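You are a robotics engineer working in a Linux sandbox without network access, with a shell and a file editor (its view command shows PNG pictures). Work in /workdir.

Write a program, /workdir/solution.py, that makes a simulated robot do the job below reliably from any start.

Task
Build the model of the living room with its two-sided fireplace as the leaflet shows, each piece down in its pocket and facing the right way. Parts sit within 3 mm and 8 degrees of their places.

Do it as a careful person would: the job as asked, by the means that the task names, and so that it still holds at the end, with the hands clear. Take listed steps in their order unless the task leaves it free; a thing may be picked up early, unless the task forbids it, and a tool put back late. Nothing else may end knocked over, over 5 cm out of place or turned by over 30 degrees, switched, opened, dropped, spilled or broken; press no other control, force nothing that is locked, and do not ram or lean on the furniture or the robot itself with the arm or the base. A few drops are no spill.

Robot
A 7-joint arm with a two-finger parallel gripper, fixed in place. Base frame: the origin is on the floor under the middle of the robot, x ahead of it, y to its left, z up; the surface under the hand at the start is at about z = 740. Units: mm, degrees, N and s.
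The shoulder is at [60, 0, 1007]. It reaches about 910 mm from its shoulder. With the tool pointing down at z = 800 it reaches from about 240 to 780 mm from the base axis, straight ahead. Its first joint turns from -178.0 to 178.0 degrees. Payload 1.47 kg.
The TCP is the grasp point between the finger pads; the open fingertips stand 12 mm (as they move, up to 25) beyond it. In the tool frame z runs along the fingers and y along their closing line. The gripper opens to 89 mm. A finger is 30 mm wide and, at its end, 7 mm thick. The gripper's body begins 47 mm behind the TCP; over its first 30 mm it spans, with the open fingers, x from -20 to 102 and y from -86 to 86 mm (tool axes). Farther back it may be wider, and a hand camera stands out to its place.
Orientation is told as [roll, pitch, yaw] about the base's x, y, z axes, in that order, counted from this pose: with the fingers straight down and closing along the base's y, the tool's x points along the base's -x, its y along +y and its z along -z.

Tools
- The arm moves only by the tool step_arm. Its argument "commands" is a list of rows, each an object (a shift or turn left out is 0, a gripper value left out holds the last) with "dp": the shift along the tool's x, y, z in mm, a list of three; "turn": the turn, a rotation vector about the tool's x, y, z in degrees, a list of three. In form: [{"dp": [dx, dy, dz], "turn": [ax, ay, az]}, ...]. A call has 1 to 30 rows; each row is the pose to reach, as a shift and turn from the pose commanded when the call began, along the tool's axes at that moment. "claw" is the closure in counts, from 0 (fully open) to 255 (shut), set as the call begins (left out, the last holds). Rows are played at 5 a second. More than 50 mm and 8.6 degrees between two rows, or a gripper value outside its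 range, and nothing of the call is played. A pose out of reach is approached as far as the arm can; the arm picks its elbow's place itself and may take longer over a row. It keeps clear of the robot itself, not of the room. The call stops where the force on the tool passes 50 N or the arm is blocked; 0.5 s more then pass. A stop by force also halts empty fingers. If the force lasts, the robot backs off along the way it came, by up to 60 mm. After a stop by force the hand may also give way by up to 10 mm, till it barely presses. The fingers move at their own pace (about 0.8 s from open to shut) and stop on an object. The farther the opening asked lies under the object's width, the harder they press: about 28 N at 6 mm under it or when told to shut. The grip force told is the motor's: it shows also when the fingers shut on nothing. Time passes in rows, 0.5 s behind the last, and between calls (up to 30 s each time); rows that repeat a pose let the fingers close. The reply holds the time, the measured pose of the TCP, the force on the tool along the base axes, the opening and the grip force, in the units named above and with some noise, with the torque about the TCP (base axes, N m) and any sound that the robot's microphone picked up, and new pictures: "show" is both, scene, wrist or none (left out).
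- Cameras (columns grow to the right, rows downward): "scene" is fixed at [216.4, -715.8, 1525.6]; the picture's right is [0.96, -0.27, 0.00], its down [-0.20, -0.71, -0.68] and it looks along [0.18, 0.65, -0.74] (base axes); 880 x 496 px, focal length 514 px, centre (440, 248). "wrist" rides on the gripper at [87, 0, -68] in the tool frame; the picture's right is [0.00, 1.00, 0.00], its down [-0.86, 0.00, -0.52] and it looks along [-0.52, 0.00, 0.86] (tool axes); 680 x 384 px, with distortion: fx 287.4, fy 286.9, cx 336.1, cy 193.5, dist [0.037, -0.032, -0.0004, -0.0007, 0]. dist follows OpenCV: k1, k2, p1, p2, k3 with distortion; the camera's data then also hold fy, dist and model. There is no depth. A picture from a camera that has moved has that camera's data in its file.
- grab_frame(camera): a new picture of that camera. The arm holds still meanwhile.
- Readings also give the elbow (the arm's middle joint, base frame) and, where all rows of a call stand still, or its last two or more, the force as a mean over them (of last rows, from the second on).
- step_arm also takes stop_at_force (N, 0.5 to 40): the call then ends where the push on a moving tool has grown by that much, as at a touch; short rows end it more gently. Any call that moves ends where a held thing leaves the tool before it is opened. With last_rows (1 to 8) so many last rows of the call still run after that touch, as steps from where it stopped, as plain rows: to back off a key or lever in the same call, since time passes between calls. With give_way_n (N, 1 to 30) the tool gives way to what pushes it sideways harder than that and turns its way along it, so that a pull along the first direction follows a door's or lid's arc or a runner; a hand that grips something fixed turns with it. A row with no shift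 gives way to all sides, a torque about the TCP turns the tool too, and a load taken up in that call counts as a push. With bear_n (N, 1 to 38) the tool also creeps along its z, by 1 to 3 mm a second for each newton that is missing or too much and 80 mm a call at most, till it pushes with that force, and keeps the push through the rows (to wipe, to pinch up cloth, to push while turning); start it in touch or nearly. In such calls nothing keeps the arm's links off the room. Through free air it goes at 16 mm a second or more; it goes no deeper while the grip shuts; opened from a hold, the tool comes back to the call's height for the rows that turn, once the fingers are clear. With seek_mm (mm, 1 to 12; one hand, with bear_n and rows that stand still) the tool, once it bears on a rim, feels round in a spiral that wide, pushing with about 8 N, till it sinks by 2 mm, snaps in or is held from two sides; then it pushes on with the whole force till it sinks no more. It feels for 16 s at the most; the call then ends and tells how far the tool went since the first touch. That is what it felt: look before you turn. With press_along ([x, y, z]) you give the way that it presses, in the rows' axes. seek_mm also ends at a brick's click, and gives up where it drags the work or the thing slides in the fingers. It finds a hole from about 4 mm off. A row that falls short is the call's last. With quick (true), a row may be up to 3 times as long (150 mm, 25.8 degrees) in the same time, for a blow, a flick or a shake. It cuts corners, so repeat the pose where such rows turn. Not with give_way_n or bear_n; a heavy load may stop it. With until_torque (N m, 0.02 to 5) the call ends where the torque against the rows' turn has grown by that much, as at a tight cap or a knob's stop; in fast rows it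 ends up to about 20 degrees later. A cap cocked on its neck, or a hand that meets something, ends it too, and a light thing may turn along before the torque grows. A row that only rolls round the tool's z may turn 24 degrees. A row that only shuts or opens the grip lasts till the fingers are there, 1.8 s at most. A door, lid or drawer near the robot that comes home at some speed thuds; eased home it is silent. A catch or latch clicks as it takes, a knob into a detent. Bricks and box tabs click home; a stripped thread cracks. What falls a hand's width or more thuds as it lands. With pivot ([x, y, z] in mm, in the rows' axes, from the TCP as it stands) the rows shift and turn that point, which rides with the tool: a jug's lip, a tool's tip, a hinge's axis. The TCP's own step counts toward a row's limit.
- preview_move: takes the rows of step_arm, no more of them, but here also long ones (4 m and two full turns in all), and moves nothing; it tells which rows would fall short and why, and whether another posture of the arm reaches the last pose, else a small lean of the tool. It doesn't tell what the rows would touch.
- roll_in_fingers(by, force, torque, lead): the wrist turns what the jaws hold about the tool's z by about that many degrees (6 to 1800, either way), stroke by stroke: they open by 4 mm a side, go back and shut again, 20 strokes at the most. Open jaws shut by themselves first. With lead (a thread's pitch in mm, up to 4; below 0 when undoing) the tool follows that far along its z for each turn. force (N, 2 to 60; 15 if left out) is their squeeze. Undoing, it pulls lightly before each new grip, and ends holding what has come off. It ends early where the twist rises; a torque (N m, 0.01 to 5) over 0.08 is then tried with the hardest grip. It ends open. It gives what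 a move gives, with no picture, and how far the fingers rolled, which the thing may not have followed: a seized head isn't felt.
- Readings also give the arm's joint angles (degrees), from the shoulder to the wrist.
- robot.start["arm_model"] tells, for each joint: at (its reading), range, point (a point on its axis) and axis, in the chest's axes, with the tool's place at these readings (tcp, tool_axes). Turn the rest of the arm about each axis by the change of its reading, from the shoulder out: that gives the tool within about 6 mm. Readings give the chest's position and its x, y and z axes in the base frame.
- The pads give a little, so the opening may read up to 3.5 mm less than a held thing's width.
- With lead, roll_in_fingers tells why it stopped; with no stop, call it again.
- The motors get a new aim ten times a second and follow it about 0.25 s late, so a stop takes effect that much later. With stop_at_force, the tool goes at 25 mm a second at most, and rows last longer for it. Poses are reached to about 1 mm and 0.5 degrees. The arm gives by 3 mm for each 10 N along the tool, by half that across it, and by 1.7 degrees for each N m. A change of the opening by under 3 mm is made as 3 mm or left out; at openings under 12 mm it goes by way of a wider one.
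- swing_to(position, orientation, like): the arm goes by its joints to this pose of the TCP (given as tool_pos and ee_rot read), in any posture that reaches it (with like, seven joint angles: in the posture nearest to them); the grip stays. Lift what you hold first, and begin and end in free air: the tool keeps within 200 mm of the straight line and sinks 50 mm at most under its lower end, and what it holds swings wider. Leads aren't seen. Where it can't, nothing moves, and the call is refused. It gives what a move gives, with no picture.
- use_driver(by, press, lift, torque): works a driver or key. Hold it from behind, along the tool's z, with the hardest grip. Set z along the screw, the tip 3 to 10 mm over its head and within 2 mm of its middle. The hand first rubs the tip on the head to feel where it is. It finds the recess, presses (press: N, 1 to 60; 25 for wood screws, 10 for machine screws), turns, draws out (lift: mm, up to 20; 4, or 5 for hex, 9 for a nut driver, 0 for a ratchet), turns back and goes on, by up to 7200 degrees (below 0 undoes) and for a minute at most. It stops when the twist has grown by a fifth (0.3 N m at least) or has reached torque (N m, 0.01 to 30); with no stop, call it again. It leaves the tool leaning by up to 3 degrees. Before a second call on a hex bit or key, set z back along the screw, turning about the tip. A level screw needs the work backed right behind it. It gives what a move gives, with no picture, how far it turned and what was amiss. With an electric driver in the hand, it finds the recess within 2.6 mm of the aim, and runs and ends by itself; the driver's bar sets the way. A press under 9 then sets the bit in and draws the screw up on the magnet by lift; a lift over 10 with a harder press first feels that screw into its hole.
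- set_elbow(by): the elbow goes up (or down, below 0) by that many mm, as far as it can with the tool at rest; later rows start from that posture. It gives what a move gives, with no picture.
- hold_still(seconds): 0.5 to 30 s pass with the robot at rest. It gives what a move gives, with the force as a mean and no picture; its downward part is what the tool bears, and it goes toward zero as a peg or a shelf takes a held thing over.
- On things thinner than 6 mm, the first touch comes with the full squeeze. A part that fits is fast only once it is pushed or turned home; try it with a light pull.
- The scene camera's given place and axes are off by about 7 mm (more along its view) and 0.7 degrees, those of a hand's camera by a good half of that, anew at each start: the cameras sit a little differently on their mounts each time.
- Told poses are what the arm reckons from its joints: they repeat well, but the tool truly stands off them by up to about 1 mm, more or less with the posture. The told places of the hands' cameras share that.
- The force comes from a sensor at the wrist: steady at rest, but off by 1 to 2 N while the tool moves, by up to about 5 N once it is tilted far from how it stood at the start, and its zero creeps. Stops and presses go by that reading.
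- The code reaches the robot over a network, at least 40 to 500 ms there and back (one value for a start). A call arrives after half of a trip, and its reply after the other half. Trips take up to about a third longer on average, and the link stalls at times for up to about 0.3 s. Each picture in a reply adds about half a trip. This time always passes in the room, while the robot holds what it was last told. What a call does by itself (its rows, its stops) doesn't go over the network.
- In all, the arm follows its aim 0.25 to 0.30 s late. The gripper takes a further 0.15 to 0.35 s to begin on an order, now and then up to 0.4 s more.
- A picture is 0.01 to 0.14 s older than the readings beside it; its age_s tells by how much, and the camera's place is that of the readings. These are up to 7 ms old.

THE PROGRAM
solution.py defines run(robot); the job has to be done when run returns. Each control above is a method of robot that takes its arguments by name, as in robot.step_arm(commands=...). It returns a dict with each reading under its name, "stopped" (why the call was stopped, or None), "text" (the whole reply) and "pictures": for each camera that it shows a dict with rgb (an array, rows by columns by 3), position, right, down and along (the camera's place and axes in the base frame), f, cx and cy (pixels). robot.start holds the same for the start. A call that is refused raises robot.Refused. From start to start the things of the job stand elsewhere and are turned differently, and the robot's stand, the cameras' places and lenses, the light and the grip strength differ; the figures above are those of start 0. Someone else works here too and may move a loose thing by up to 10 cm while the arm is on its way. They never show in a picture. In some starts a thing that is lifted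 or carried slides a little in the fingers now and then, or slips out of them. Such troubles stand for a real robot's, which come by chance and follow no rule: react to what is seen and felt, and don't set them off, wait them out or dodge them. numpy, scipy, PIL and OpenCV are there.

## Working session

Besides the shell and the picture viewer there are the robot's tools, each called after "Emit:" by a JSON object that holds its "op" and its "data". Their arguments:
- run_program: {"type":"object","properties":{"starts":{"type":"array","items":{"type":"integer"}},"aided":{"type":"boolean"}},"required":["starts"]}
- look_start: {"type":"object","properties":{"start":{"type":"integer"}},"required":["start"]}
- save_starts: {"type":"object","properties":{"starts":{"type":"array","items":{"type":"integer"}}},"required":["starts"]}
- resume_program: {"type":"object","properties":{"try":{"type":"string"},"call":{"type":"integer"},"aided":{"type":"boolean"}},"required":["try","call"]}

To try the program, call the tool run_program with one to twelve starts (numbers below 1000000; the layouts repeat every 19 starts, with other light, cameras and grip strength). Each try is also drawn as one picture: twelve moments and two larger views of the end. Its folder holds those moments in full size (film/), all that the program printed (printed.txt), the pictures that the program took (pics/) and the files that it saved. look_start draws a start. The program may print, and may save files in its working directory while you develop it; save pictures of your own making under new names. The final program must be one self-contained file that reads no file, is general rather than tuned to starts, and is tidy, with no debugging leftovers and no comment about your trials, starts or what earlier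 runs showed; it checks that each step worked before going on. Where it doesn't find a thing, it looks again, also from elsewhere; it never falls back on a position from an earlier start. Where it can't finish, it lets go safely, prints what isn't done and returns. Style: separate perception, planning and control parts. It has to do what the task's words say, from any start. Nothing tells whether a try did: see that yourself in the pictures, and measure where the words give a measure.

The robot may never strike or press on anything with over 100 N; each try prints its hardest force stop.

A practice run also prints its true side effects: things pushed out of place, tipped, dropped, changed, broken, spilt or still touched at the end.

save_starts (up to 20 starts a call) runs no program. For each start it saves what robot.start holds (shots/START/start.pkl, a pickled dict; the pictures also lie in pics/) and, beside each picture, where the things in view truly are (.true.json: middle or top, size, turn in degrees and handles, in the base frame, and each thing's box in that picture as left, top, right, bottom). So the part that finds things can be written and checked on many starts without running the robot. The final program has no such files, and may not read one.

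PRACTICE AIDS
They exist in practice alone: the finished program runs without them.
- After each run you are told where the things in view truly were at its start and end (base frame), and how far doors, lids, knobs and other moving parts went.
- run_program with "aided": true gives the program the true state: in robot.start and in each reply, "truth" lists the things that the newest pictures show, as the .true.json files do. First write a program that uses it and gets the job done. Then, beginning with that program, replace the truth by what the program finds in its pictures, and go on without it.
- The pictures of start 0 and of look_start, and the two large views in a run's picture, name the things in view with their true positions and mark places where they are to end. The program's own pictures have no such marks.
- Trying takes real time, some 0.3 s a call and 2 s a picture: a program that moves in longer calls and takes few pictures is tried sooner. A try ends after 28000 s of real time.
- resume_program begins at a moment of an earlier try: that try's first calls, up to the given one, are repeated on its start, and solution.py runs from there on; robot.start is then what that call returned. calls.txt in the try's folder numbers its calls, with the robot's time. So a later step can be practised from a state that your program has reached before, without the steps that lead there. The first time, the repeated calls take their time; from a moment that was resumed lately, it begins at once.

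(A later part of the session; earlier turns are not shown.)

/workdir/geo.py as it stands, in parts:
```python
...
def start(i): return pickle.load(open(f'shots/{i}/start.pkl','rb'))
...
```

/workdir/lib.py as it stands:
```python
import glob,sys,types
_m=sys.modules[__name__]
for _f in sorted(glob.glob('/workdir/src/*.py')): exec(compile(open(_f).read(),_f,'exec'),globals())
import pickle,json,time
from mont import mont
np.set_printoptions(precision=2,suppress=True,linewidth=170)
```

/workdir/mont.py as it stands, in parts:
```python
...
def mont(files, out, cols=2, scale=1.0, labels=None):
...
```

```bash
cd /workdir && cat src/a_geometry.py src/b_kit.py
```

```text
import itertools
from dataclasses import dataclass, field
from functools import cached_property

import cv2
import numpy as np
from scipy import ndimage
from scipy.spatial import cKDTree
from scipy.spatial.transform import Rotation

# ======================================================================================
# Geometry: poses are 4 x 4 matrices, lengths are in mm and angles in degrees
# ======================================================================================

UP = np.array([0.0, 0.0, 1.0])


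def unit(v):
    v = np.asarray(v, float)
    return v / np.maximum(np.linalg.norm(v, axis=-1, keepdims=True), 1e-12)


def dot(a, b):
    return np.einsum("...i,...i->...", a, b)


def turn(vector):
    return Rotation.from_rotvec(vector, degrees=True).as_matrix()


def turn_vector(matrix):
    return Rotation.from_matrix(matrix).as_rotvec(degrees=True)


def make_pose(position=(0, 0, 0), rotation=np.eye(3)):
    pose = np.eye(4)
    pose[:3, :3], pose[:3, 3] = rotation, position
    return pose


def flat_pose(x, y, z, yaw=0.0):
    return make_pose((x, y, z), turn(UP * yaw))


def inverse(pose):
    return make_pose(-pose[:3, :3].T @ pose[:3, 3], pose[:3, :3].T)


def apply(pose, points):
    return np.asarray(points) @ pose[:3, :3].T + pose[:3, 3]


def shifted(pose, by):
    return make_pose(pose[:3, 3] + by, pose[:3, :3])


def nudged(pose, twist):
    """The pose shifted by twist[:3] and turned about its own origin by twist[3:], in outer axes."""
    return make_pose(pose[:3, 3] + twist[:3], turn(twist[3:]) @ pose[:3, :3])


def twist_between(start, end):
    return np.r_[end[:3, 3] - start[:3, 3], turn_vector(end[:3, :3] @ start[:3, :3].T)]


def heading(vector):
    return np.degrees(np.arctan2(vector[1], vector[0]))


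def direction(angle):
    return np.array([np.cos(np.radians(angle)), np.sin(np.radians(angle)), 0.0])


def wrap(angle, period=360.0):
    return (angle + period / 2) % period - period / 2


def angle_between(a, b):
    return np.degrees(np.arccos(np.clip(dot(unit(a), unit(b)), -1, 1)))


def spread(low, high, step):
    """The middles of equal cells, about one step long, that fill the interval."""
    count = max(1, round((high - low) / step))
    return low + (np.arange(count) + 0.5) * (high - low) / count


def lattice(*axes):
    return np.stack(np.meshgrid(*axes, indexing="ij"), -1).reshape(-1, len(axes)).astype(float)


class Box:
    """A block of one material; a block of AIR is a recess in the solids listed before it."""

    def __init__(self, material, x, y, z, bevel=0.0):
        spans = [(-s / 2, s / 2) if np.isscalar(s) else s for s in (x, y, z)]
        self.material, self.bevel = material, bevel
        self.low, self.high = np.array(spans, float).T

    def contains(self, points):
        return np.all((points > self.low) & (points < self.high), -1)

    def creases(self, step):
        """Points along the edges, with the edges' directions."""
        for axis in range(3):
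            axes = [(self.low[i], self.high[i]) for i in range(3)]
            if self.high[axis] - self.low[axis] > 3:
                axes[axis] = spread(self.low[axis] + 1, self.high[axis] - 1, step)
                points = lattice(*axes)
                yield points, np.tile(np.eye(3)[axis], (len(points), 1))

    def faces(self, step):
        """Points on the faces, with their outward normals and the area each stands for."""
        for axis, side in itertools.product(range(3), (-1, 1)):
            axes = [spread(self.low[i], self.high[i], step) for i in range(3)]
            axes[axis] = [self.high[axis] if side > 0 else self.low[axis]]
            points = lattice(*axes)
            area = np.prod(np.delete(self.high - self.low, axis)) / len(points)
            yield points, np.tile(side * np.eye(3)[axis], (len(points), 1)), area


class Lathe:
    """A turned solid about an upright axis, given as (radius, height) from the bottom up."""

    bevel = 0.0

    def __init__(self, material, profile, at=(0.0, 0.0)):
        self.material, self.profile, self.centre = material, np.array(profile, float), np.r_[at, 0.0]
        radius = self.profile[:, 0].max()
        self.low = self.centre + [-radius, -radius, self.profile[0, 1]]
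        self.high = self.centre + [radius, radius, self.profile[-1, 1]]

    def contains(self, points):
        p = points - self.centre
        limit = np.interp(p[..., 2], self.profile[:, 1], self.profile[:, 0], left=-1, right=-1)
        return np.hypot(p[..., 0], p[..., 1]) < limit

    def ring(self, radius, height, step):
        angles = spread(0, 2 * np.pi, min(step / max(radius, 0.1), 1.0))
        outward = np.c_[np.cos(angles), np.sin(angles), np.zeros(len(angles))]
        return self.centre + radius * outward + UP * height, outward

    def creases(self, step):
        for radius, height in self.profile[self.profile[:, 0] > 1.5]:
            points, outward = self.ring(radius, height, step)
            yield points, np.cross(UP, outward)

    def outline(self, step):
        """Rows of radius, height, the normal's radial and upward parts, and length, along the profile."""
        line = np.vstack([(0, self.low[2]), self.profile, (0, self.high[2])])
        rows = []
        for a, b in zip(line[:-1], line[1:]):
            length, slope = np.linalg.norm(b - a), unit(b - a)
            places = spread(0, length, step) if length > 0 else []
            rows += [(*(a + slope * s), slope[1], -slope[0], length / len(places)) for s in places]
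        return np.array(rows)

    def faces(self, step):
        for radius, height, radial, upward, length in self.outline(step):
            points, outward = self.ring(radius, height, step)
            yield points, radial * outward + upward * UP, 2 * np.pi * radius * length / len(points)

    @cached_property
    def flanks(self):
        rows = self.outline(1.5)
        return rows[rows[:, 2] > 0.2]

    def limbs(self, eye):
        """Where the curved surface turns away from the eye: points, directions and normals."""
        radius, height, radial, upward, _ = self.flanks.T
        eye = eye - self.centre
        cosine = (radius - upward * (eye[2] - height) / radial) / max(np.hypot(eye[0], eye[1]), 1e-6)
        rows = np.tile(np.flatnonzero(np.abs(cosine) < 0.97), 2)
        angle = np.arctan2(eye[1], eye[0]) + np.arccos(cosine[rows]) * np.repeat([1, -1], len(rows) // 2)
        outward = np.c_[np.cos(angle), np.sin(angle), np.zeros(len(angle))]
        points = self.centre + radius[rows, None] * outward + height[rows, None] * UP
        along = radial[rows, None] * UP - upward[rows, None] * outward
        return points, along, radial[rows, None] * outward + upward[rows, None] * UP


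class Samples(dict):
    """Named arrays of one length."""

    __getattr__ = dict.__getitem__

    @property
    def count(self):
        return len(next(iter(self.values())))

    def where(self, which):
        return Samples({name: values[which] for name, values in self.items()})

    @staticmethod
    def joined(parts):
        return Samples({name: np.concatenate([part[name] for part in parts]) for name in parts[0]})


class Shape:
    """A body made of solids, with the samples by which it is found in pictures and kept clear of."""

    def __init__(self, *solids, step=2.0):
        self.solids, self.step = solids, step
        self.low = np.min([s.low for s in solids if s.material != AIR], 0)
        self.high = np.max([s.high for s in solids if s.material != AIR], 0)
        self.middle = (self.low + self.high) / 2
        self.radius = np.linalg.norm(self.high - self.middle)

    def material_at(self, points):
        material = np.zeros(points.shape[:-1], int)
        for solid in self.solids:
            material[solid.contains(points)] = solid.material
        return material

    @cached_property
    def skin(self):
        parts = []
        for solid in self.solids:
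            for points, normals, area in solid.faces(1.5 * self.step):
                normals = -normals if solid.material == AIR else normals
                material = self.material_at(points - 0.05 * normals)
                bare = (self.material_at(points + 0.05 * normals) == AIR) & (material != AIR)
                bare &= (material == solid.material) | (solid.material == AIR)
                parts.append(Samples(point=points, normal=normals, material=material,
                                     area=np.full(len(points), area)).where(bare))
        return Samples.joined(parts)

    @cached_property
    def edges(self):
        """Points on the body's edges, each with the normals, widths and materials of the two faces there."""
        parts = [Samples(point=p, along=t, bevel=np.full(len(p), s.bevel))
                 for s in self.solids for p, t in s.creases(self.step)]
        edges = Samples.joined(parts)
        first = unit(np.cross(edges.along, np.where(np.abs(edges.along[:, 2:]) > 0.9, [1.0, 0, 0], UP)))
        second = np.cross(edges.along, first)
        angles = spread(0, 2 * np.pi, 2 * np.pi / 48)
        ring = np.cos(angles)[:, None] * first[:, None] + np.sin(angles)[:, None] * second[:, None]
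        empty = self.material_at(edges.point[:, None] + 0.2 * ring) == AIR
        outward = unit((ring * empty[..., None]).sum(1))
        bend = (np.pi * empty.mean(1) - np.pi / 2)[:, None, None]
        sideways = np.cross(edges.along, outward)[:, None] * np.array([1, -1])[:, None]
        normals = np.cos(bend) * outward[:, None] + np.sin(bend) * sideways
        runs = np.cos(bend) * sideways - np.sin(bend) * outward[:, None]
        walk = edges.point[:, None, None] + runs[:, :, None] * np.arange(0.5, 12, 0.5)[:, None]
        under = self.material_at(walk - 0.1 * normals[:, :, None])
        same = (under == under[..., :1]) & (self.material_at(walk + 0.3 * normals[:, :, None]) == AIR)
        edges.update(point=edges.point - 0.4 * (edges.bevel * (bend[:, 0, 0] > 0.1))[:, None] * outward,
                     outward=outward, bend=np.degrees(2 * bend[:, 0, 0]), normals=normals,
                     spans=runs * 0.5 * (1 + np.cumprod(same, -1).sum(-1))[..., None], materials=under[..., 0])
        real = empty.any(1) & ~empty.all(1)
        real &= (np.abs(edges.bend) > 25) | (edges.materials[:, 0] != edges.materials[:, 1])
        edges = edges.where(real)
        twins = cKDTree(np.c_[edges.point, 3 * np.abs(edges.along)]).query_pairs(0.5 * self.step, output_type="ndarray")
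        return edges.where(~np.isin(np.arange(edges.count), twins[:, 1]))

    @cached_property
    def core(self):
        """Millimetre cells that lie well inside the body."""
        axes = [np.arange(a + 0.5, b + 0.5) for a, b in zip(self.low, self.high)]
        cells = lattice(*axes)
        inside = np.ones(len(cells), bool)
        for offset in 0.7 * np.vstack([np.eye(3), -np.eye(3)]):
            inside[inside] = self.material_at(cells[inside] + offset) != AIR
        return inside.reshape([len(a) for a in axes])

    def hides(self, points, eye):
        """Which of the points, in the body's own axes, the body hides from the eye."""
        rays = unit(eye - points)
        rays[np.abs(rays) < 1e-9] = 1e-9
        a, b = (self.low - points) / rays, (self.high - points) / rays
        enter, leave = np.maximum(np.minimum(a, b).max(1), 0.5), np.maximum(a, b).min(1)
        hidden = leave > enter + 1
        if hidden.any():
            enter, depth = enter[hidden], (leave - enter)[hidden]
            steps = enter[:, None] + depth[:, None] * spread(0, 1, 2 / depth.max())
            cells = (points[hidden, None] + rays[hidden, None] * steps[..., None] - self.low).astype(int)
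            cells = np.minimum(cells, np.array(self.core.shape) - 1)
            hidden[hidden] = self.core[cells[..., 0], cells[..., 1], cells[..., 2]].any(1)
        return hidden

    def contours(self, eye):
        """The edges and limbs that face the eye, with their kind and the faces that show beside them."""
        edges = self.edges
        facing = dot(edges.normals, unit(eye - edges.point)[:, None]) > 0
        rim = (facing.sum(1) == 1) & (edges.bend > 0)
        parts = [Samples(point=edges.point, along=edges.along, outward=edges.outward, rim=rim, bend=edges.bend,
                         spans=edges.spans, facing=facing, materials=edges.materials).where(rim | facing.all(1))]
        for solid in self.solids:
            if isinstance(solid, Lathe) and solid.material != AIR:
                points, along, normals = solid.limbs(eye)
                n = len(points)
                parts.append(Samples(point=points, along=along, outward=normals, rim=np.ones(n, bool),
                                     bend=np.full(n, 90.0), spans=np.repeat(-solid.profile[:, 0].max() * normals[:, None], 2, 1),
                                     facing=np.tile([True, False], (n, 1)), materials=np.full((n, 2), solid.material)
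                                     ).where(self.material_at(points + 0.2 * normals) == AIR))
        contours = Samples.joined(parts)
        return contours.where(~self.hides(contours.point + 0.3 * contours.outward, eye))


# ======================================================================================
# The kit: each piece stands on its origin, and its front, if it has one, looks along -y
# ======================================================================================

(AIR, WOOD, POCKET, STONE, BLACK, CORK, TAUPE, TAN, WHITE, BIRCH, SCREEN, GREEN, CREAM, CUSHION, WALNUT,
 FLAME, RED, SHADE, BRASS, LEAF, NAVY, GLASS, LAWN, TABLE, FELT) = range(25)


def flame(y, tip):
    return Lathe(FLAME, [(3.8, 16), (4.9, 19), (0.3, tip)], (0, y))


SHAPES = {
    "hearth": Shape(Box(STONE, 44, 84, (0, 16)), Box(AIR, 19, 29, (11, 16)),
                    Box(AIR, 31, (21.5, 34.5), (11, 16)), Box(AIR, 31, (-34.5, -21.5), (11, 16))),
    "fire": Shape(Box(WALNUT, 18, 28, (0, 16)), flame(-8.5, 26), flame(0, 30), flame(8.5, 26)),
    "firebox": Shape(Box(BLACK, 30, 68, (0, 46)), Box(AIR, 30, 44, (0, 36)), Box(BLACK, 14, 30, (46, 63))),
    "mantel": Shape(Box(CORK, 42, 78, (0, 10)), Box(AIR, 15, 31, (0, 10))),
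    "chimney": Shape(Box(TAUPE, 32, 64, (0, 46))),
    "corner": Shape(Box(TAN, 42, 42, (0, 20), 1), Box(TAN, 42, (11, 21), (20, 42), 1.5),
                    Box(TAN, (11, 21), (-21, 11), (20, 42), 1.5), Box(TAN, (-20.8, 11), (-20.8, 11), (20, 24), 2)),
    "seat": Shape(Box(TAN, 42, 42, (0, 20), 1), Box(TAN, 42, (11, 21), (20, 42), 1.5),
                  Box(TAN, 41.6, (-20.8, 11), (20, 24), 2)),
    "coffee table": Shape(Box(WHITE, 36, 52, (0, 8), 1), Box(WHITE, 26, 42, (8, 15)), Box(WHITE, 36, 52, (15, 24), 1)),
    "media unit": Shape(Box(WHITE, 104, 26, (0, 19)), Box(BIRCH, 104, 26, (19, 26)), Box(AIR, 33, 17, (22, 26))),
    "television": Shape(Box(BLACK, 33, 16, (0, 3)), Box(BLACK, 10, 5, (3, 8)), Box(BLACK, 64, 7, (8, 45)),
                        Box(SCREEN, 60, (-3.5, -2), (10, 43))),
    "armchair": Shape(Box(CREAM, 36, 38, (0, 23)), Box(CREAM, 36, (10, 19), (23, 52), 1.5),
                      Box(CREAM, (12, 18), (-19, 10), (23, 34), 1.5), Box(CREAM, (-18, -12), (-19, 10), (23, 34), 1.5),
                      Box(CUSHION, 21, (3, 10), (23, 40), 2.5)),
    "ottoman": Shape(Lathe(GREEN, [(13.5, 0), (13.5, 21), (12, 24.2)])),
    "pedestal": Shape(Lathe(WALNUT, [(14, 0), (14, 7), (6, 8), (4, 14), (4, 31), (20, 31), (20, 40)]),
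                      Lathe(AIR, [(8, 35), (8, 40)])),
    "vase": Shape(Lathe(RED, [(7.5, 0), (7.5, 6), (9, 10), (10.4, 22.5), (8, 28.5)])),
    "window": Shape(Box(WHITE, 104, 26, (0, 18)), Box(WHITE, 104, (3, 13), (18, 76)),
                    Box(LAWN, 103, (-12.7, 3), (18, 24), 1.5), Box(GLASS, 94, (3, 4), (32, 70))),
    "lamp": Shape(Lathe(BRASS, [(12.7, 0), (12.7, 7), (2.7, 8), (2.7, 54)]), Lathe(SHADE, [(13, 54), (11.4, 74)])),
    "plant": Shape(Lathe(NAVY, [(12, 0), (12, 23), (10, 24)]), Lathe(LEAF, [(8.5, 24), (12, 28.5), (13.3, 37), (9, 48.5), (0.5, 55)])),
}

PLATE_SIZE = np.array([340.0, 250.0, 20.0])
POCKET_DEPTH = 5.0

# The pockets' middles and sizes, with x to the right and y upward as in the leaflet's view from above.
POCKETS = [((25, 0), (45, 85)), ((-138, -93), (43, 43)), ((-138, -46), (43, 43)), ((-91, -93), (43, 43)),
           ((-98, 98), (105, 27)), ((-66, -12), (37, 53)), ((138, 42), (39, 37)), ((138, -80), (39, 37)),
           ((104, 100), (105, 27)), ((82, 42), (28,)), ((82, -80), (28,)), ((132, -19), (29,)),
           ((-14, -96), (27,)), ((-4, 98), (25,))]


def pocket(material, middle, size, low, high):
    if len(size) == 1:
        return Lathe(material, [(size[0] / 2, low), (size[0] / 2, high)], middle)
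    return Box(material, *[(m - s / 2, m + s / 2) for m, s in zip(middle, size)], (low, high))


PLATE = Shape(Box(WOOD, *PLATE_SIZE[:2], (-PLATE_SIZE[2], 0)),
              Box(POCKET, *(PLATE_SIZE[:2] - 8), (-POCKET_DEPTH - 2, -POCKET_DEPTH)),
              *[pocket(AIR, middle, size, -POCKET_DEPTH, 0) for middle, size in POCKETS], step=3.0)
```

```bash
cd /workdir && cat src/c_robot.py src/d_vision.py; cat base0.py
```

```text
# ======================================================================================
# The robot's body: hand outline and arm kinematics
# ======================================================================================

FULL_OPENING = 88.8
HAND_DOWN = np.diag([-1.0, 1.0, -1.0])


def tool_pose(reading):
    return make_pose(reading["tool_pos"], Rotation.from_euler("xyz", reading["ee_rot"], degrees=True).as_matrix() @ HAND_DOWN)


def tip_length(opening):
    """How far the fingertips stand beyond the TCP; their links swing them forward as they close."""
    return np.sqrt(55.0 ** 2 - (opening / 2 - 8.9) ** 2) - 30.0


def finger_blocks(opening):
    """Both fingers and their links as boxes in the tool frame: rows of (low corner, high corner)."""
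    # Half width, thickness from the pad's face outward, and the span back from the tip.
    sections = [(15.5, 0, 7, 0, 42), (11, 7, 12.5, 9, 42), (14, 0, 17, 38, 56), (14, -5, 12, 56, 75),
                (7, 17, 30, 47, 85), (7, 30, 44, 58, 90)]
    tip, blocks = tip_length(opening), []
    for (half, inner, outer, near, far), side in itertools.product(sections, (1, -1)):
        y = sorted(side * (opening / 2 + np.array([inner, outer])))
        blocks.append([(-half, y[0], tip - far), (half, y[1], tip - near)])
    return np.array(blocks)


BODY_BLOCKS = np.array([[(-30, -53, -90), (30, 53, -47)], [(-58, -53, -150), (38, 53, -80)],
                        [(72, -17, -100), (110, 17, -62)], [(30, -8, -135), (90, 8, -85)],
                        [(-45, -55, -195), (45, 55, -150)]], float)


def hand_blocks(opening):
    return np.concatenate([finger_blocks(opening), BODY_BLOCKS])


def block_distances(blocks, points):
    """The distance of each point (rows) from each box (columns), below zero inside."""
    outside = np.maximum(blocks[:, 0] - points[:, None], points[:, None] - blocks[:, 1])
    return np.linalg.norm(np.maximum(outside, 0), axis=-1) + np.minimum(outside.max(-1), 0)


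class Kinematics:
    """Forward and inverse kinematics, for many poses at a time."""

    def __init__(self, start):
        model, chest = start["arm_model"], np.array(start["chest position"])
        self.reference = np.array(model["at"])
        self.limits = np.array(model["range"]) + [6, -6]
        self.limits[3, 0] = 42  # short of the stretched elbow
        self.points, self.axes = np.array(model["point"]) + chest, unit(model["axis"])
        self.home = make_pose(np.array(model["tcp"]) + chest, tool_pose(start)[:3, :3])
        self.shoulder = self.points[1]

    def forward(self, joints):
        """The tool poses, and each joint's point and axis, for rows of joint angles."""
        chain, points, axes = np.tile(np.eye(4), (len(joints), 1, 1)), [], []
        for point, axis, angle in zip(self.points, self.axes, np.radians(joints - self.reference).T):
            points.append(chain[:, :3, :3] @ point + chain[:, :3, 3])
            axes.append(chain[:, :3, :3] @ axis)
            cross = np.cross(np.eye(3), axis)
            link = np.tile(np.eye(4), (len(joints), 1, 1))
            link[:, :3, :3] += np.sin(angle)[:, None, None] * cross + (1 - np.cos(angle))[:, None, None] * cross @ cross
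            link[:, :3, 3] = point - link[:, :3, :3] @ point
            chain = chain @ link
        return chain @ self.home, np.stack(points, 1), np.stack(axes, 1)

    def solve(self, poses):
        """Joint angles with the elbow up for the poses, and which of the poses they reach."""
        poses = np.array(poses)
        bearing = heading((poses[:, :3, 3] - self.shoulder).T)
        joints = np.tile([0.0, 15, 0, 95, 0, 65, 0], (len(poses), 1))
        joints[:, 0] = bearing
        joints[:, 6] = wrap(bearing - np.array([split_turn(pose[:3, :3])[0] for pose in poses]) + 180)
        for _ in range(22):
            reached, points, axes = self.forward(joints)
            error = np.c_[(poses - reached)[:, :3, 3] / 300,
                          np.radians(turn_vector(poses[:, :3, :3] @ reached[:, :3, :3].transpose(0, 2, 1)))]
            jacobian = np.concatenate([np.cross(axes, reached[:, None, :3, 3] - points) / 300, axes], 2)
            jacobian[:, 2] = 0
            step = np.linalg.solve(jacobian @ jacobian.transpose(0, 2, 1) + 3e-4 * np.eye(7), jacobian @ error[..., None])
            step = np.degrees(step[..., 0])
            joints += step * np.minimum(1, 25 / np.maximum(np.abs(step).max(1, keepdims=True), 1e-9))
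            joints[:, 6] = wrap(joints[:, 6])
            joints[:, :6] = np.clip(joints[:, :6], *self.limits[:6].T)
        return joints, (np.linalg.norm(error, axis=1) < 2e-3) & (np.abs(joints[:, 6]) < self.limits[6, 1])


def lean_of(rotation):
    """The shortest turn that takes the hand from straight down to where it points."""
    axis = np.cross(-UP, rotation[:, 2])
    return unit(axis) * angle_between(-UP, rotation[:, 2])


def split_turn(rotation):
    """The hand's orientation as a yaw about the vertical, followed by a lean."""
    lean = lean_of(rotation)
    return heading(-(turn(-lean) @ rotation)[:, 0]), lean


def hand_turn(yaw, lean=(0, 0, 0)):
    return turn(lean) @ turn(UP * yaw) @ HAND_DOWN


# ======================================================================================
# Perception: pictures, edge fitting, the plate and the camera's mount
# ======================================================================================


@dataclass(eq=False)
class Body:
    """A shape at a pose."""

    shape: Shape
    pose: np.ndarray

    @property
    def middle(self):
        return apply(self.pose, self.shape.middle)

    @property
    def points(self):
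        return apply(self.pose, np.vstack([self.shape.skin.point, self.shape.edges.point]))

    def hides(self, points, eye):
        local = inverse(self.pose)
        return self.shape.hides(apply(local, points), apply(local, eye))


def told_camera(picture):
    left, _, right = np.linalg.svd(np.c_[picture["right"], picture["down"], picture["along"]])
    return make_pose(picture["position"], left @ right)


def sample(image, pixels, interpolation=cv2.INTER_LINEAR):
    """The image's values at an array of pixel places."""
    flat = np.asarray(pixels, np.float32).reshape(-1, 2)
    padded = np.resize(flat, (len(flat) // 512 + 1, 512, 2))
    values = cv2.remap(image, padded, None, interpolation, borderMode=cv2.BORDER_REPLICATE)
    return values.reshape(-1, *image.shape[2:])[:len(flat)].reshape(*pixels.shape[:-1], *image.shape[2:])


class View:
    """A picture with its camera; for the hand's camera also the hand as it stood."""

    def __init__(self, reading, camera="wrist", mount=np.eye(4)):
        picture = reading["pictures"][camera]
        self.image = cv2.GaussianBlur(np.asarray(picture["rgb"], np.float32), (0, 0), 0.6)
        self.size = np.array(self.image.shape[1::-1])
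        self.focal = np.array([picture["f"], picture.get("fy", picture["f"])])
        self.centre = np.array([picture["cx"], picture["cy"]])
        self.distortion = picture.get("dist", np.zeros(5))
        self.told = told_camera(picture)
        self.pose = self.told @ mount
        self.tool = tool_pose(reading)
        self.fingers = finger_blocks(reading["gripper_width"]) if camera == "wrist" else None

    @property
    def eye(self):
        return self.pose[:3, 3]

    def project(self, points):
        """Pixel places; points behind or far beside the camera land outside the picture."""
        local = (points - self.eye) @ self.pose[:3, :3]
        depth = np.maximum(local[..., 2], 1e-3)
        x, y = np.clip(local[..., 0] / depth, -1.6, 1.6), np.clip(local[..., 1] / depth, -1.1, 1.1)
        k1, k2, p1, p2, k3 = self.distortion
        square = x * x + y * y
        scale = 1 + square * (k1 + square * (k2 + square * k3))
        return self.centre + self.focal * np.stack([x * scale + 2 * p1 * x * y + p2 * (square + 2 * x * x),
                                                    y * scale + 2 * p2 * x * y + p1 * (square + 2 * y * y)], -1)

    def scale_at(self, points):
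        """Pixels to the millimetre."""
        return self.focal[0] / np.maximum((points - self.eye) @ self.pose[:3, 2], 1)

    def frames(self, pixels, border=3):
        return np.all((pixels > border) & (pixels < self.size - 1 - border), -1)

    @cached_property
    def open_mask(self):
        """1 where the picture shows the room, 0 at the fingers and the border."""
        mask = np.zeros(self.image.shape[:2], np.uint8)
        mask[2:-2, 2:-2] = 1
        for block in [] if self.fingers is None else self.fingers[:6]:
            corners = self.project(apply(self.tool, lattice(*(block + [[-1.5], [1.5]]).T)))
            cv2.fillConvexPoly(mask, cv2.convexHull(corners.round().astype(np.int32)), 0)
        return mask

    def behind_fingers(self, points):
        local = inverse(self.tool)
        points, eye = apply(local, points)[:, None], apply(local, self.eye)
        rays = eye - points + 1e-9
        a, b = (self.fingers[:, 0] - 1.2 - points) / rays, (self.fingers[:, 1] + 1.2 - points) / rays
        return (np.maximum(np.minimum(a, b).max(-1), 0) < np.minimum(np.maximum(a, b).min(-1), 1)).any(1)

    def shows(self, points, others=()):
        """Which points are in the picture and hidden neither by the fingers nor by the other bodies."""
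        pixels = self.project(points)
        shown = self.frames(pixels)
        doubtful = shown & (sample(self.open_mask, pixels, cv2.INTER_NEAREST) == 0)
        if doubtful.any() and self.fingers is not None:
            shown[doubtful] = ~self.behind_fingers(points[doubtful])
        if shown.any():
            middle = points[shown].mean(0)
            ray, extent = unit(self.eye - middle), np.linalg.norm(points[shown] - middle, axis=1).max()
            for body in others:
                if np.linalg.norm(np.cross(body.middle - middle, ray)) < extent + body.shape.radius:
                    shown[shown] = ~body.hides(points[shown], self.eye)
        return shown


def visible_contours(view, shape, pose, others):
    """The shape's contours that the view shows, each weighted by how sharply it can be placed."""
    contours = shape.contours(apply(inverse(pose), view.eye))
    contours = contours.where(view.shows(apply(pose, contours.point + 0.3 * contours.outward), others))
    points = apply(pose, contours.point)
    across = unit(np.cross(contours.along @ pose[:3, :3].T, points - view.eye))
    face_widths = np.abs(dot(contours.spans @ pose[:3, :3].T, across[:, None])) * view.scale_at(points)[:, None]
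    crowding = np.clip(np.where(contours.facing, face_widths, np.inf).min(1) / 4.5, 0.3, 1) ** 2
    two_coloured = contours.materials[:, 0] != contours.materials[:, 1]
    weight = np.select([contours.rim, two_coloured, contours.bend > 0], [1.0, 0.5, 0.4], 0.1)
    shadowed = points[:, 2] < apply(pose, shape.edges.point)[:, 2].min() + 1
    foreshortening = np.linalg.norm(np.cross(contours.along @ pose[:3, :3].T, unit(points - view.eye)), axis=1)
    contours["weight"] = weight * crowding * np.where(shadowed, 0.3, 1) * foreshortening
    return contours


def find_edges(view, contours, pose, reach):
    """For each contour point the nearby edge in the picture, as a plane that the point should lie in."""
    points, along = apply(pose, contours.point), contours.along @ pose[:3, :3].T
    pixels = view.project(points)
    tangent = unit(view.project(points + 0.5 * along) - pixels)
    normal = tangent[:, ::-1] * [-1, 1]
    places = np.arange(-reach - 1, reach + 1.1, 0.5)
    line = pixels[:, None] + places[:, None] * normal[:, None]
    profile = sum(sample(view.image, line + side * tangent[:, None], cv2.INTER_CUBIC) for side in (-1.2, 0, 1.2)) / 3
    change = profile[:, 2:] - profile[:, :-2]
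    slope = np.sqrt((change ** 2).mean(-1) + 3 * change.var(-1))
    before, here, after, places = slope[:, :-2], slope[:, 1:-1], slope[:, 2:], places[2:-2]
    merit = ((here >= before) & (here > after)) * here * np.exp(-0.5 * (places / (0.6 * reach)) ** 2)
    best = np.arange(len(points)), merit.argmax(1)
    offset = places[best[1]] + 0.25 * np.clip((before - after)[best] / ((before - 2 * here + after)[best] - 1e-6), -2, 2)
    strength = np.clip((here[best] - 1.5) / 7, 0, 1) * (merit[best] > 0)
    gradient = np.stack([dot(view.project(points + 0.5 * axis) - pixels, normal) * 2 for axis in np.eye(3)], 1)
    return Samples(point=contours.point, gradient=gradient, level=dot(gradient, points) + offset, offset=offset,
                   strength=strength, expected=contours.weight, weight=contours.weight * strength)


def twist_rows(points, gradient, frame):
    """How the edge offsets change with a shift along and a turn about the frame's axes."""
    axes = frame[:3, :3]
    return np.c_[gradient @ axes, np.radians(np.cross(points - frame[:3, 3], gradient) @ axes)]


def moved_in(frame, twist, pose):
    return frame @ make_pose(twist[:3], turn(twist[3:])) @ inverse(frame) @ pose


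def robust_weights(errors, scale):
    return 1 / (1 + (errors / scale) ** 2) ** 2


def fit_pose(shape, pose, views, others, freedom, reaches, frame=None):
    """The pose near the given one at which the shape's contours lie on the pictures' edges.

    freedom tells how far the pose may be off: along and about the axes of the frame, which by
    default is level and lies in the shape's middle.
    """
    frame = make_pose(apply(pose, shape.middle)) if frame is None else frame
    prior, start, twist, contours = np.diag(1 / np.square(freedom, dtype=float)), pose, np.zeros(6), None
    for count, reach in enumerate(reaches):
        if count % 2 == 0:
            contours = [(view, visible_contours(view, shape, pose, others)) for view in views]
        found = [find_edges(view, seen, pose, reach) for view, seen in contours if seen.count]
        if not found:
            break
        edges = Samples.joined(found)
        rows, step = twist_rows(apply(pose, edges.point), edges.gradient, shifted(frame, frame[:3, :3] @ twist[:3])), np.zeros(6)
        for scale in reach * np.array([1.5, 0.8, 0.5, 0.35]):
            weighted = rows.T * edges.weight * robust_weights(edges.offset - rows @ step, scale)
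            step = np.linalg.solve(weighted @ rows + prior, weighted @ edges.offset - prior @ twist)
        twist += step
        pose = moved_in(frame, twist, start)
    return pose


def edge_support(shape, pose, views, others):
    """The share of the shape's contours that lie on edges, and how much contour there is to see."""
    found, expected = 0.0, 1e-6
    for view in views:
        contours = visible_contours(view, shape, pose, others)
        if contours.count:
            edges = find_edges(view, contours, pose, 2.5)
            found += edges.weight @ np.exp(-0.5 * (edges.offset / 0.9) ** 2)
            expected += edges.expected.sum()
    return found / expected, expected


def search_plate(views, centre, extent, yaws, cell):
    """The plate's pose within the extent round the centre, by its pattern of light wood and dark pockets."""
    half = round(240 / cell)
    axis = cell * np.arange(-round(extent / cell) - half, round(extent / cell) + half + 1)
    ground = lattice(axis, axis, [0]) + centre
    wood, votes = np.zeros(len(ground)), np.zeros(len(ground))
    for view in views:
        pixels = view.project(ground)
        shown = sample(view.open_mask, pixels, cv2.INTER_NEAREST)
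        red, _, blue = sample(view.image, pixels).T
        wood += shown * np.clip(((red - blue) / (red + 60) - 0.2) * 12, -1, 1)
        votes += shown
    wood = (wood / np.maximum(votes, 1)).reshape(len(axis), -1).astype(np.float32)
    patch = lattice(*[cell * np.arange(-half, half + 1)] * 2, [-1])
    outside = (np.abs(patch[:, :2]) - PLATE_SIZE[:2] / 2).max(1)
    top = PLATE.material_at(patch) == WOOD
    pockets, surround = ~top & (outside < 0), (outside > 0) & (outside < 20)
    pattern = (top / top.sum() - 0.7 * pockets / pockets.sum() - 0.3 * surround / surround.sum()) / 2
    pattern = pattern.reshape(2 * half + 1, -1).astype(np.float32)
    found = []
    for yaw in yaws:
        turned = cv2.warpAffine(pattern, cv2.getRotationMatrix2D((half, half), float(yaw), 1), pattern.shape)
        _, score, _, (column, row) = cv2.minMaxLoc(cv2.matchTemplate(wood, turned, cv2.TM_CCORR))
        found.append((score, centre[0] + axis[row + half], centre[1] + axis[column + half], yaw))
    score, x, y, yaw = max(found)
    return flat_pose(x, y, centre[2], yaw), score


def calibrate(views, plate):
    """The camera's true place on its mount and the plate's pose, from views of the bare plate."""
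    measured = []
    for view in views:
        near = heading(plate[:3, 0]) + np.arange(-6, 6.1, 1.5)
        pose, _ = search_plate([view], plate[:3, 3], 50, near, 2.5)
        pose = fit_pose(PLATE, pose, [view], [], [20, 20, 20, 2, 2, 3], (12, 9, 6, 4, 3, 2))
        if edge_support(PLATE, pose, [view], [])[0] > 0.45:
            edges = find_edges(view, visible_contours(view, PLATE, pose, []), pose, 2)
            edges.update(level=edges.level - edges.gradient @ view.eye, gradient=edges.gradient @ view.pose[:3, :3])
            measured.append((view, edges))
    if len(measured) < 4:
        return None
    mount, prior = np.eye(4), np.diag(np.r_[np.full(6, 1e-3), 1e-4, 1e-4, 1e-3, 1, 1, 1e-3])
    for scale in (30, 10, 4, 2, 1, 1, 0.7, 0.7):
        rows, errors = [], []
        for view, edges in measured:
            camera, points = view.told @ mount, apply(plate, edges.point)
            gradient = edges.gradient @ camera[:3, :3].T
            rows.append(np.c_[-twist_rows(points, gradient, camera), twist_rows(points, gradient, make_pose(plate[:3, 3]))])
            errors.append(edges.level - dot(gradient, points - camera[:3, 3]))
        rows, errors = np.vstack(rows), np.concatenate(errors)
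        weighted = rows.T * np.concatenate([edges.weight for _, edges in measured]) * robust_weights(errors, scale)
        step = np.linalg.solve(weighted @ rows + prior, weighted @ errors)
        mount, plate = mount @ nudged(np.eye(4), step[:6]), nudged(plate, step[6:])
    return mount, plate


import numpy as np, pickle, time
from scipy.spatial.transform import Rotation as Rot
R0=np.diag([-1.,1,-1])
def Rof(rpy): return Rot.from_euler('xyz',rpy,degrees=True).as_matrix()@R0
def rpy_of(R): return Rot.from_matrix(R@R0).as_euler('xyz',degrees=True)
class Kin:
    def __init__(s,st):
        m=st['arm_model'];s.at=np.array(m['at']);s.rng=np.array(m['range']);c=np.array(st['chest position'])
        s.pt=np.array(m['point'])+c;s.ax=np.array(m['axis']);s.ax/=np.linalg.norm(s.ax,axis=1)[:,None]
        s.p=np.array(m['tcp'])+c;s.R=Rof(st['ee_rot'])
    def fk(s,q):
        Rs=Rot.from_rotvec(s.ax*np.radians(q-s.at)[:,None]).as_matrix()
        R=np.eye(3);t=np.zeros(3);P=[];A=[]
        for i in range(7):
            P.append(R@s.pt[i]+t);A.append(R@s.ax[i]);t=t+R@(s.pt[i]-Rs[i]@s.pt[i]);R=R@Rs[i]
        return R@s.p+t,R@s.R,np.array(P),np.array(A)
    def ik(s,p,R):
        az=np.degrees(np.arctan2(p[1],p[0]-60));best=None
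        for j7 in (-100,100):
            q=np.array([az,10,0,90,0,70,j7],float)
            for it in range(80):
                a,B,P,A=s.fk(q);e=np.r_[(p-a)/300,Rot.from_matrix(R@B.T).as_rotvec()]
                J=np.r_[np.cross(A,a-P).T/300,A.T]
                Ji=J.T@np.linalg.inv(J@J.T+1e-4*np.eye(6))
                g=np.zeros(7);g[2]=-np.radians(q[2])*.3*(it<60)
                d=np.degrees(Ji@e+g-Ji@J@g);d*=min(1,20/abs(d).max());q=np.clip(q+d,s.rng[:,0]+5,s.rng[:,1]-5)
            c=np.linalg.norm(e)*1e5+abs(q[6])
            if best is None or c<best[0]: best=(c,q,np.linalg.norm(e)*300)
        return best[1],best[2]
class A:
    def __init__(s,r): s.r=r; s.last=r.start; s.log=[]; s.k=Kin(r.start)
    def move(s,p,R,**k):
        p0=np.array(s.last['tool_pos']);Ra=Rof(s.last['ee_rot'])
        dp=Ra.T@(np.array(p)-p0);rv=Rot.from_matrix(Ra.T@R).as_rotvec(degrees=True)
        n=int(max(np.linalg.norm(dp)/35,np.linalg.norm(rv)/8))+1
        rows=[{'dp':list(dp*(i+1)/n),'turn':list(rv*(i+1)/n)} for i in range(n)]
        rows+=rows[-1:]*2
        s.last=s.r.step_arm(commands=rows,**k)
        s.rep(p,R,'step')
        return s.last
    def rep(s,p,R,w):
        print(w,np.round(p,1),np.round(rpy_of(R),1),'->',np.round(np.array(s.last['tool_pos'])-p,1),s.last['ee_rot'],s.last['stopped'],s.last['time_s'],s.last['joint angles'],'fk',np.round(s.k.fk(np.array(s.last['joint angles']))[0]-s.last['tool_pos'],1))
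    def swing(s,p,R):
        q,e=s.k.ik(p,R)
        if e>1: print('no ik',p,e); return False
        try: s.last=s.r.swing_to(position=list(p),orientation=list(rpy_of(R)),like=list(q))
        except s.r.Refused as x: print('refused',x);return False
        print('   q',np.round(q));s.rep(p,R,'swing');return True
    def pose_for(s,target,dist,yaw,tilt):
        R=Rof([0,tilt,yaw]);c=np.array(target)-dist*(R@np.array([-.517,0,.856]))
        return c-R@np.array([87,0,-68.]),R
    def shot(s,cam='wrist'):
        s.last=s.r.grab_frame(camera=cam);s.log.append(s.last)
```

View /workdir/start0/pics/000_scene.png

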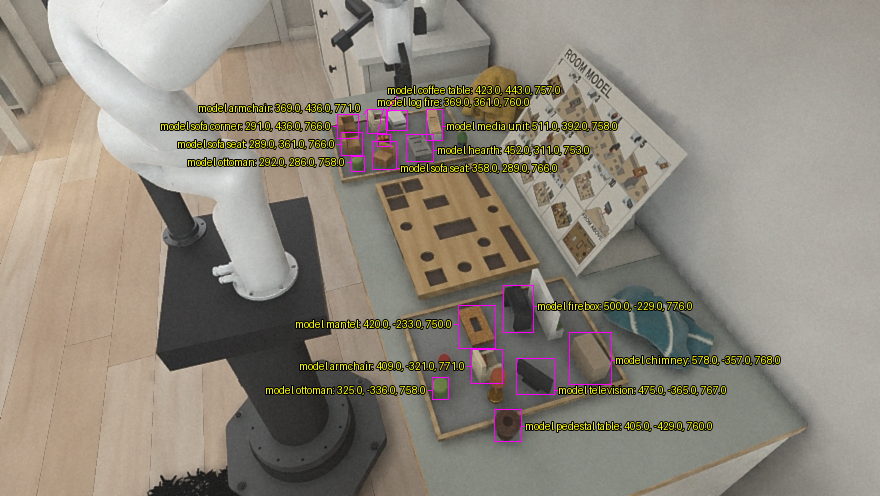

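View /workdir/start0/pics/000_wrist.png

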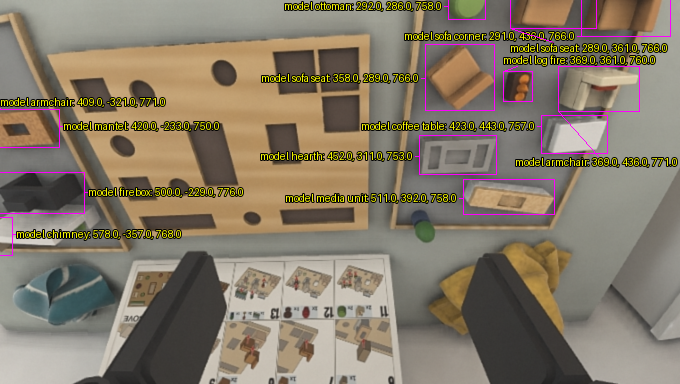

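```bash
cd /workdir && cat solution.py mont.py geo.py t.py; ls runs/* v shots/0 shots/0/pics; cat runs/004_start0/calls.txt | head -20; cat shots/0/pics/*scene*.true.json | head -c 1500
```

```text
import numpy as np, pickle, time
from scipy.spatial.transform import Rotation as Rot
R0=np.diag([-1.,1,-1])
def Rof(rpy): return Rot.from_euler('xyz',rpy,degrees=True).as_matrix()@R0
def rpy_of(R): return Rot.from_matrix(R@R0).as_euler('xyz',degrees=True)
class Kin:
    def __init__(s,st):
        m=st['arm_model'];s.at=np.array(m['at']);s.rng=np.array(m['range']);c=np.array(st['chest position'])
        s.pt=np.array(m['point'])+c;s.ax=np.array(m['axis']);s.ax/=np.linalg.norm(s.ax,axis=1)[:,None]
        s.p=np.array(m['tcp'])+c;s.R=Rof(st['ee_rot'])
    def fk(s,q):
        Rs=Rot.from_rotvec(s.ax*np.radians(q-s.at)[:,None]).as_matrix()
        R=np.eye(3);t=np.zeros(3);P=[];A=[]
        for i in range(7):
            P.append(R@s.pt[i]+t);A.append(R@s.ax[i]);t=t+R@(s.pt[i]-Rs[i]@s.pt[i]);R=R@Rs[i]
        return R@s.p+t,R@s.R,np.array(P),np.array(A)
    def ik(s,p,R):
        az=np.degrees(np.arctan2(p[1],p[0]-60));best=None
        for j7 in (-100,100):
            q=np.array([az,10,0,90,0,70,j7],float)
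            for it in range(80):
                a,B,P,A=s.fk(q);e=np.r_[(p-a)/300,Rot.from_matrix(R@B.T).as_rotvec()]
                J=np.r_[np.cross(A,a-P).T/300,A.T]
                Ji=J.T@np.linalg.inv(J@J.T+1e-4*np.eye(6))
                g=np.zeros(7);g[2]=-np.radians(q[2])*.3*(it<60)
                d=np.degrees(Ji@e+g-Ji@J@g);d*=min(1,20/abs(d).max());q=np.clip(q+d,s.rng[:,0]+5,s.rng[:,1]-5)
            c=np.linalg.norm(e)*1e5+abs(q[6])
            if best is None or c<best[0]: best=(c,q,np.linalg.norm(e)*300)
        return best[1],best[2]
class A:
    def __init__(s,r): s.r=r; s.last=r.start; s.log=[]; s.k=Kin(r.start)
    def move(s,p,R,**k):
        p0=np.array(s.last['tool_pos']);Ra=Rof(s.last['ee_rot'])
        dp=Ra.T@(np.array(p)-p0);rv=Rot.from_matrix(Ra.T@R).as_rotvec(degrees=True)
        n=int(max(np.linalg.norm(dp)/35,np.linalg.norm(rv)/8))+1
        rows=[{'dp':list(dp*(i+1)/n),'turn':list(rv*(i+1)/n)} for i in range(n)]
        rows+=rows[-1:]*2
        s.last=s.r.step_arm(commands=rows,**k)
        s.rep(p,R,'step')
        return s.last
    def rep(s,p,R,w):
        print(w,np.round(p,1),np.round(rpy_of(R),1),'->',np.round(np.array(s.last['tool_pos'])-p,1),s.last['ee_rot'],s.last['stopped'],s.last['time_s'],s.last['joint angles'],'fk',np.round(s.k.fk(np.array(s.last['joint angles']))[0]-s.last['tool_pos'],1))
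    def swing(s,p,R):
        q,e=s.k.ik(p,R)
        if e>1: print('no ik',p,e); return False
        try: s.last=s.r.swing_to(position=list(p),orientation=list(rpy_of(R)),like=list(q))
        except s.r.Refused as x: print('refused',x);return False
        print('   q',np.round(q));s.rep(p,R,'swing');return True
    def pose_for(s,target,dist,yaw,tilt):
        R=Rof([0,tilt,yaw]);c=np.array(target)-dist*(R@np.array([-.517,0,.856]))
        return c-R@np.array([87,0,-68.]),R
    def shot(s,cam='wrist'):
        s.last=s.r.grab_frame(camera=cam);s.log.append(s.last)
def run(robot):
    a=A(robot);s=robot.start['pictures']['scene']
    p=s['position']+430*s['along']+70*s['down']
    a.move([420,-100,1100],Rof([0,0,20]))
    for x in (s['right'],-s['along']):
        z=s['down'];R=np.c_[x,np.cross(z,x),z]
        if not a.swing(p,R): continue
        for claw in (0,128,255):
            a.last=robot.step_arm(commands=[{}]*6,claw=claw,show='scene');a.log.append(a.last);print(claw,a.last['gripper_width'],a.last['grip_force'])
    a.swing(np.array([450,-100,1100.]),Rof([0,0,40]))
    a.swing(np.array([600,-330,1100.]),Rof([0,-50,20]))
    for claw in (0,30,60,90,120,150,180,210,230,255):
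        a.last=robot.step_arm(commands=[{}]*5,claw=claw,show='wrist');a.log.append(a.last);print(claw,a.last['gripper_width'],a.last['grip_force'])
    pickle.dump(a.log,open('log.pkl','wb'))
import sys, cv2, numpy as np
def mont(files, out, cols=2, scale=1.0, labels=None):
    ims=[cv2.imread(f) if isinstance(f,str) else f for f in files]
    h=max(i.shape[0] for i in ims); w=max(i.shape[1] for i in ims)
    rows=(len(ims)+cols-1)//cols
    M=np.zeros((rows*h,cols*w,3),np.uint8)
    for k,i in enumerate(ims):
        i=i.copy()
        cv2.putText(i,str(labels[k] if labels else k),(3,16),0,0.55,(0,0,255),2)
        M[k//cols*h:k//cols*h+i.shape[0],k%cols*w:k%cols*w+i.shape[1]]=i
    if scale!=1: M=cv2.resize(M,None,fx=scale,fy=scale,interpolation=cv2.INTER_CUBIC if scale>1 else cv2.INTER_AREA)
    cv2.imwrite(out,M)
import numpy as np, pickle, json, cv2
def ray(c,u,v):
    if 'dist' in c:
        K=np.array([[c['f'],0,c['cx']],[0,c['fy'],c['cy']],[0,0,1]])
        x,y=cv2.undistortPoints(np.array([[[u,v]]],float),K,np.array(c['dist'],float))[0,0]
    else: x,y=(u-c['cx'])/c['f'],(v-c['cy'])/c['f']
    return x*np.array(c['right'])+y*np.array(c['down'])+np.array(c['along'])
def hit(c,u,v,z):
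    d=ray(c,u,v);p=np.array(c['position']);return p+d*(z-p[2])/d[2]
def tri(obs):
    A=np.zeros((3,3));b=np.zeros(3)
    for c,u,v in obs:
        d=ray(c,u,v);d/=np.linalg.norm(d);M=np.eye(3)-np.outer(d,d);A+=M;b+=M@np.array(c['position'])
    return np.linalg.solve(A,b)
def start(i): return pickle.load(open(f'shots/{i}/start.pkl','rb'))
def proj(c,P):
    d=np.asarray(P,float)-c['position'];z=d@c['along'];x=d@c['right']/z;y=d@c['down']/z
    if 'dist' in c:
        k1,k2,p1,p2,k3=c['dist'];r=x*x+y*y;s=1+k1*r+k2*r*r
        x,y=x*s+2*p1*x*y+p2*(r+2*x*x),y*s+p1*(r+2*y*y)+2*p2*x*y
    return np.stack([c['cx']+c['f']*x,c['cy']+c.get('fy',c['f'])*y],-1)
from lib import *
from geo import start
L=pickle.load(open('runs/004_start0/log.pkl','rb'))
t=time.time();V=[View(l) for l in L[:15]]
for sel in (range(15),(0,2,4,6,7,10),(1,3,5,8,11,13)):
    m,p=calibrate([V[i] for i in sel],flat_pose(455,36,760,-88));print(twist_between(np.eye(4),m),twist_between(np.eye(4),p),time.time()-t)
out=[];PL={}
for i in range(19):
    s=start(i);t=time.time();vs=[View(s,'scene'),View(s)]
    p,sc=search_plate(vs,np.array([450,0,760.]),520,np.arange(0,360,4),5)
    p,sc2=search_plate(vs[:1],p[:3,3],30,heading(p[:3,0])+np.arange(-4,4,.5),2);PL[i]=p
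    print(i,round(sc,2),round(sc2,2),p[:3,3],heading(p[:3,0]).round(1),'base in plate',inverse(p)[:2,3],round(time.time()-t,1))
    U,W=np.meshgrid(np.arange(-750,750,2.5),np.arange(450,-300,-2.5));out.append(sample(vs[0].image,vs[0].project(apply(p,np.stack([U,W,0*U-18],-1))))[:,:,::-1].astype(np.uint8))
    out[-1][::40,::4]=(0,0,255);out[-1][::4,20::40]=(0,0,255)
pickle.dump(PL,open('plates.pkl','wb'))
mont(out[:18],'v/a.png',3)
runs/002_start1:
pics

runs/003_start0:
calls.txt
film
film.png
log.pkl
pics
printed.txt
solution.py

runs/004_start0:
calls.txt
film
film.png
log.pkl
pics
printed.txt
solution.py

runs/005_start0:
calls.txt
film
film.png
pics
printed.txt
solution.py

runs/006_start0:
calls.txt
film
film.png
log.pkl
pics
printed.txt
solution.py

shots/0:
pics
start.pkl

shots/0/pics:
000_scene.json
000_scene.png
000_scene.true.json
000_wrist.json
000_wrist.png
000_wrist.true.json

v:
a.png
b.png
c.png
d.png
1 7.0 s swing_to
2 8.6 s step_arm
3 11.0 s swing_to
4 12.6 s step_arm
5 15.1 s swing_to
6 16.7 s step_arm
7 19.6 s swing_to
8 21.2 s step_arm
9 24.1 s swing_to
10 25.7 s step_arm
11 28.1 s swing_to
12 29.7 s step_arm
13 32.0 s swing_to
14 33.7 s step_arm
15 40.8 s swing_to
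16 42.9 s step_arm
17 45.1 s step_arm
18 50.6 s swing_to
19 52.6 s step_arm
20 54.8 s step_arm
{"time_s": 0.0, "things": [{"name": "model hearth", "centre": [452.0, 311.0, 753.0], "size": [44.0, 84.0, 16.0], "yaw": 2.0, "tilt": 0, "foot_top_z": [745.0, 761.0], "box": [406, 134, 433, 161]}, {"name": "model log fire", "centre": [369.0, 361.0, 760.0], "size": [18.0, 28.0, 30.0], "yaw": -86.0, "tilt": 0, "foot_top_z": [745.0, 775.0], "box": [377, 134, 390, 146]}, {"name": "model firebox", "centre": [500.0, -229.0, 776.0], "size": [30.0, 68.0, 63.0], "yaw": -2.0, "tilt": 0, "foot_top_z": [745.0, 808.0], "box": [503, 285, 533, 332]}, {"name": "model mantel", "centre": [420.0, -233.0, 750.0], "size": [42.0, 78.0, 10.0], "yaw": 2.0, "tilt": 0, "foot_top_z": [745.0, 755.0], "box": [458, 305, 495, 348]}, {"name": "model chimney", "centre": [578.0, -357.0, 768.0], "size": [32.0, 64.0, 46.0], "yaw": 4.0, "tilt": 0, "foot_top_z": [745.0, 791.0], "box": [569, 332, 611, 384]}, {"name": "model sofa corner", "centre": [291.0, 436.0, 766.0], "size": [42.0, 42.0, 42.0], "yaw": -87.0, "tilt": 0, "foot_top_z": [745.0, 787.0], "box": [337, 114, 358, 138]}, {"name": "model sofa seat", "centre": [289.0, 361.0, 766.0], "size": [42.0, 42.0, 42.0], "yaw": -93.0, "tilt": 0, "foot_top_z": [745.0, 787.0], "box": [341, 132, 362, 155]}, {"name": "model sofa seat", "centre": [358.0, 289.0, 766.0], "size": [42.0, 42.0, 42.0], "yaw": 134.0, "tilt": 0, "foot_top_z": [745.0, 787.0], "box": [372, 141, 396, 169]}, {"name": "model coffee table", "centre": [423.0, 443.0, 757.0], "size": [36.0, 52.0, 24.0], "y
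```

```bash
cd /workdir && cat > t.py <<'E'
from lib import *
L=pickle.load(open('runs/004_start0/log.pkl','rb'))
mont([L[i]['pictures']['wrist']['rgb'][:,:,::-1].copy() for i in (0,15,18,22,30,33,37,41)],'v/a.png',2,labels=(0,15,18,22,30,33,37,41))
s=pickle.load(open('shots/0/start.pkl','rb'))
print(s['arm_model']); print(s.keys())
E
python3 t.py
```

```text
{'at': [61.68, -26.15, -28.52, 128.04, -12.5, 75.59, -141.1], 'range': [[-175.0, 175.0], [-116.0, 118.0], [-175.0, 175.0], [-3.0, 181.0], [-175.0, 175.0], [-95.0, 178.0], [-175.0, 175.0]], 'point': [[60.0, 0.0, 0.0], [60.0, 0.0, 0.0], [-1.3, -113.7, 263.0], [40.5, -89.1, 283.3], [324.1, 117.6, 271.7], [324.1, 117.6, 271.7], [383.3, 165.4, 174.7]], 'axis': [[0.0, 0.0, 1.0], [-0.8803, 0.4744, 0.0], [-0.2091, -0.388, 0.8977], [-0.5702, 0.7941, 0.2104], [0.7545, 0.6076, -0.2481], [-0.627, 0.779, 0.0008], [0.0001, 0.0012, -1.0]], 'slides': [False, False, False, False, False, False, False], 'tcp': [383.3, 165.6, 24.9], 'tool_axes': [[-1.0, 0.0012, -0.0001], [0.0012, 1.0, 0.0012], [0.0001, 0.0012, -1.0]]}
dict_keys(['stopped', 'text', 'time_s', 'tool_pos', 'ee_rot', 'force', 'ft_torque', 'gripper_width', 'grip_force', 'joint angles', 'elbow', 'chest position', 'chest axes', 'pictures', 'arm_model'])
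```

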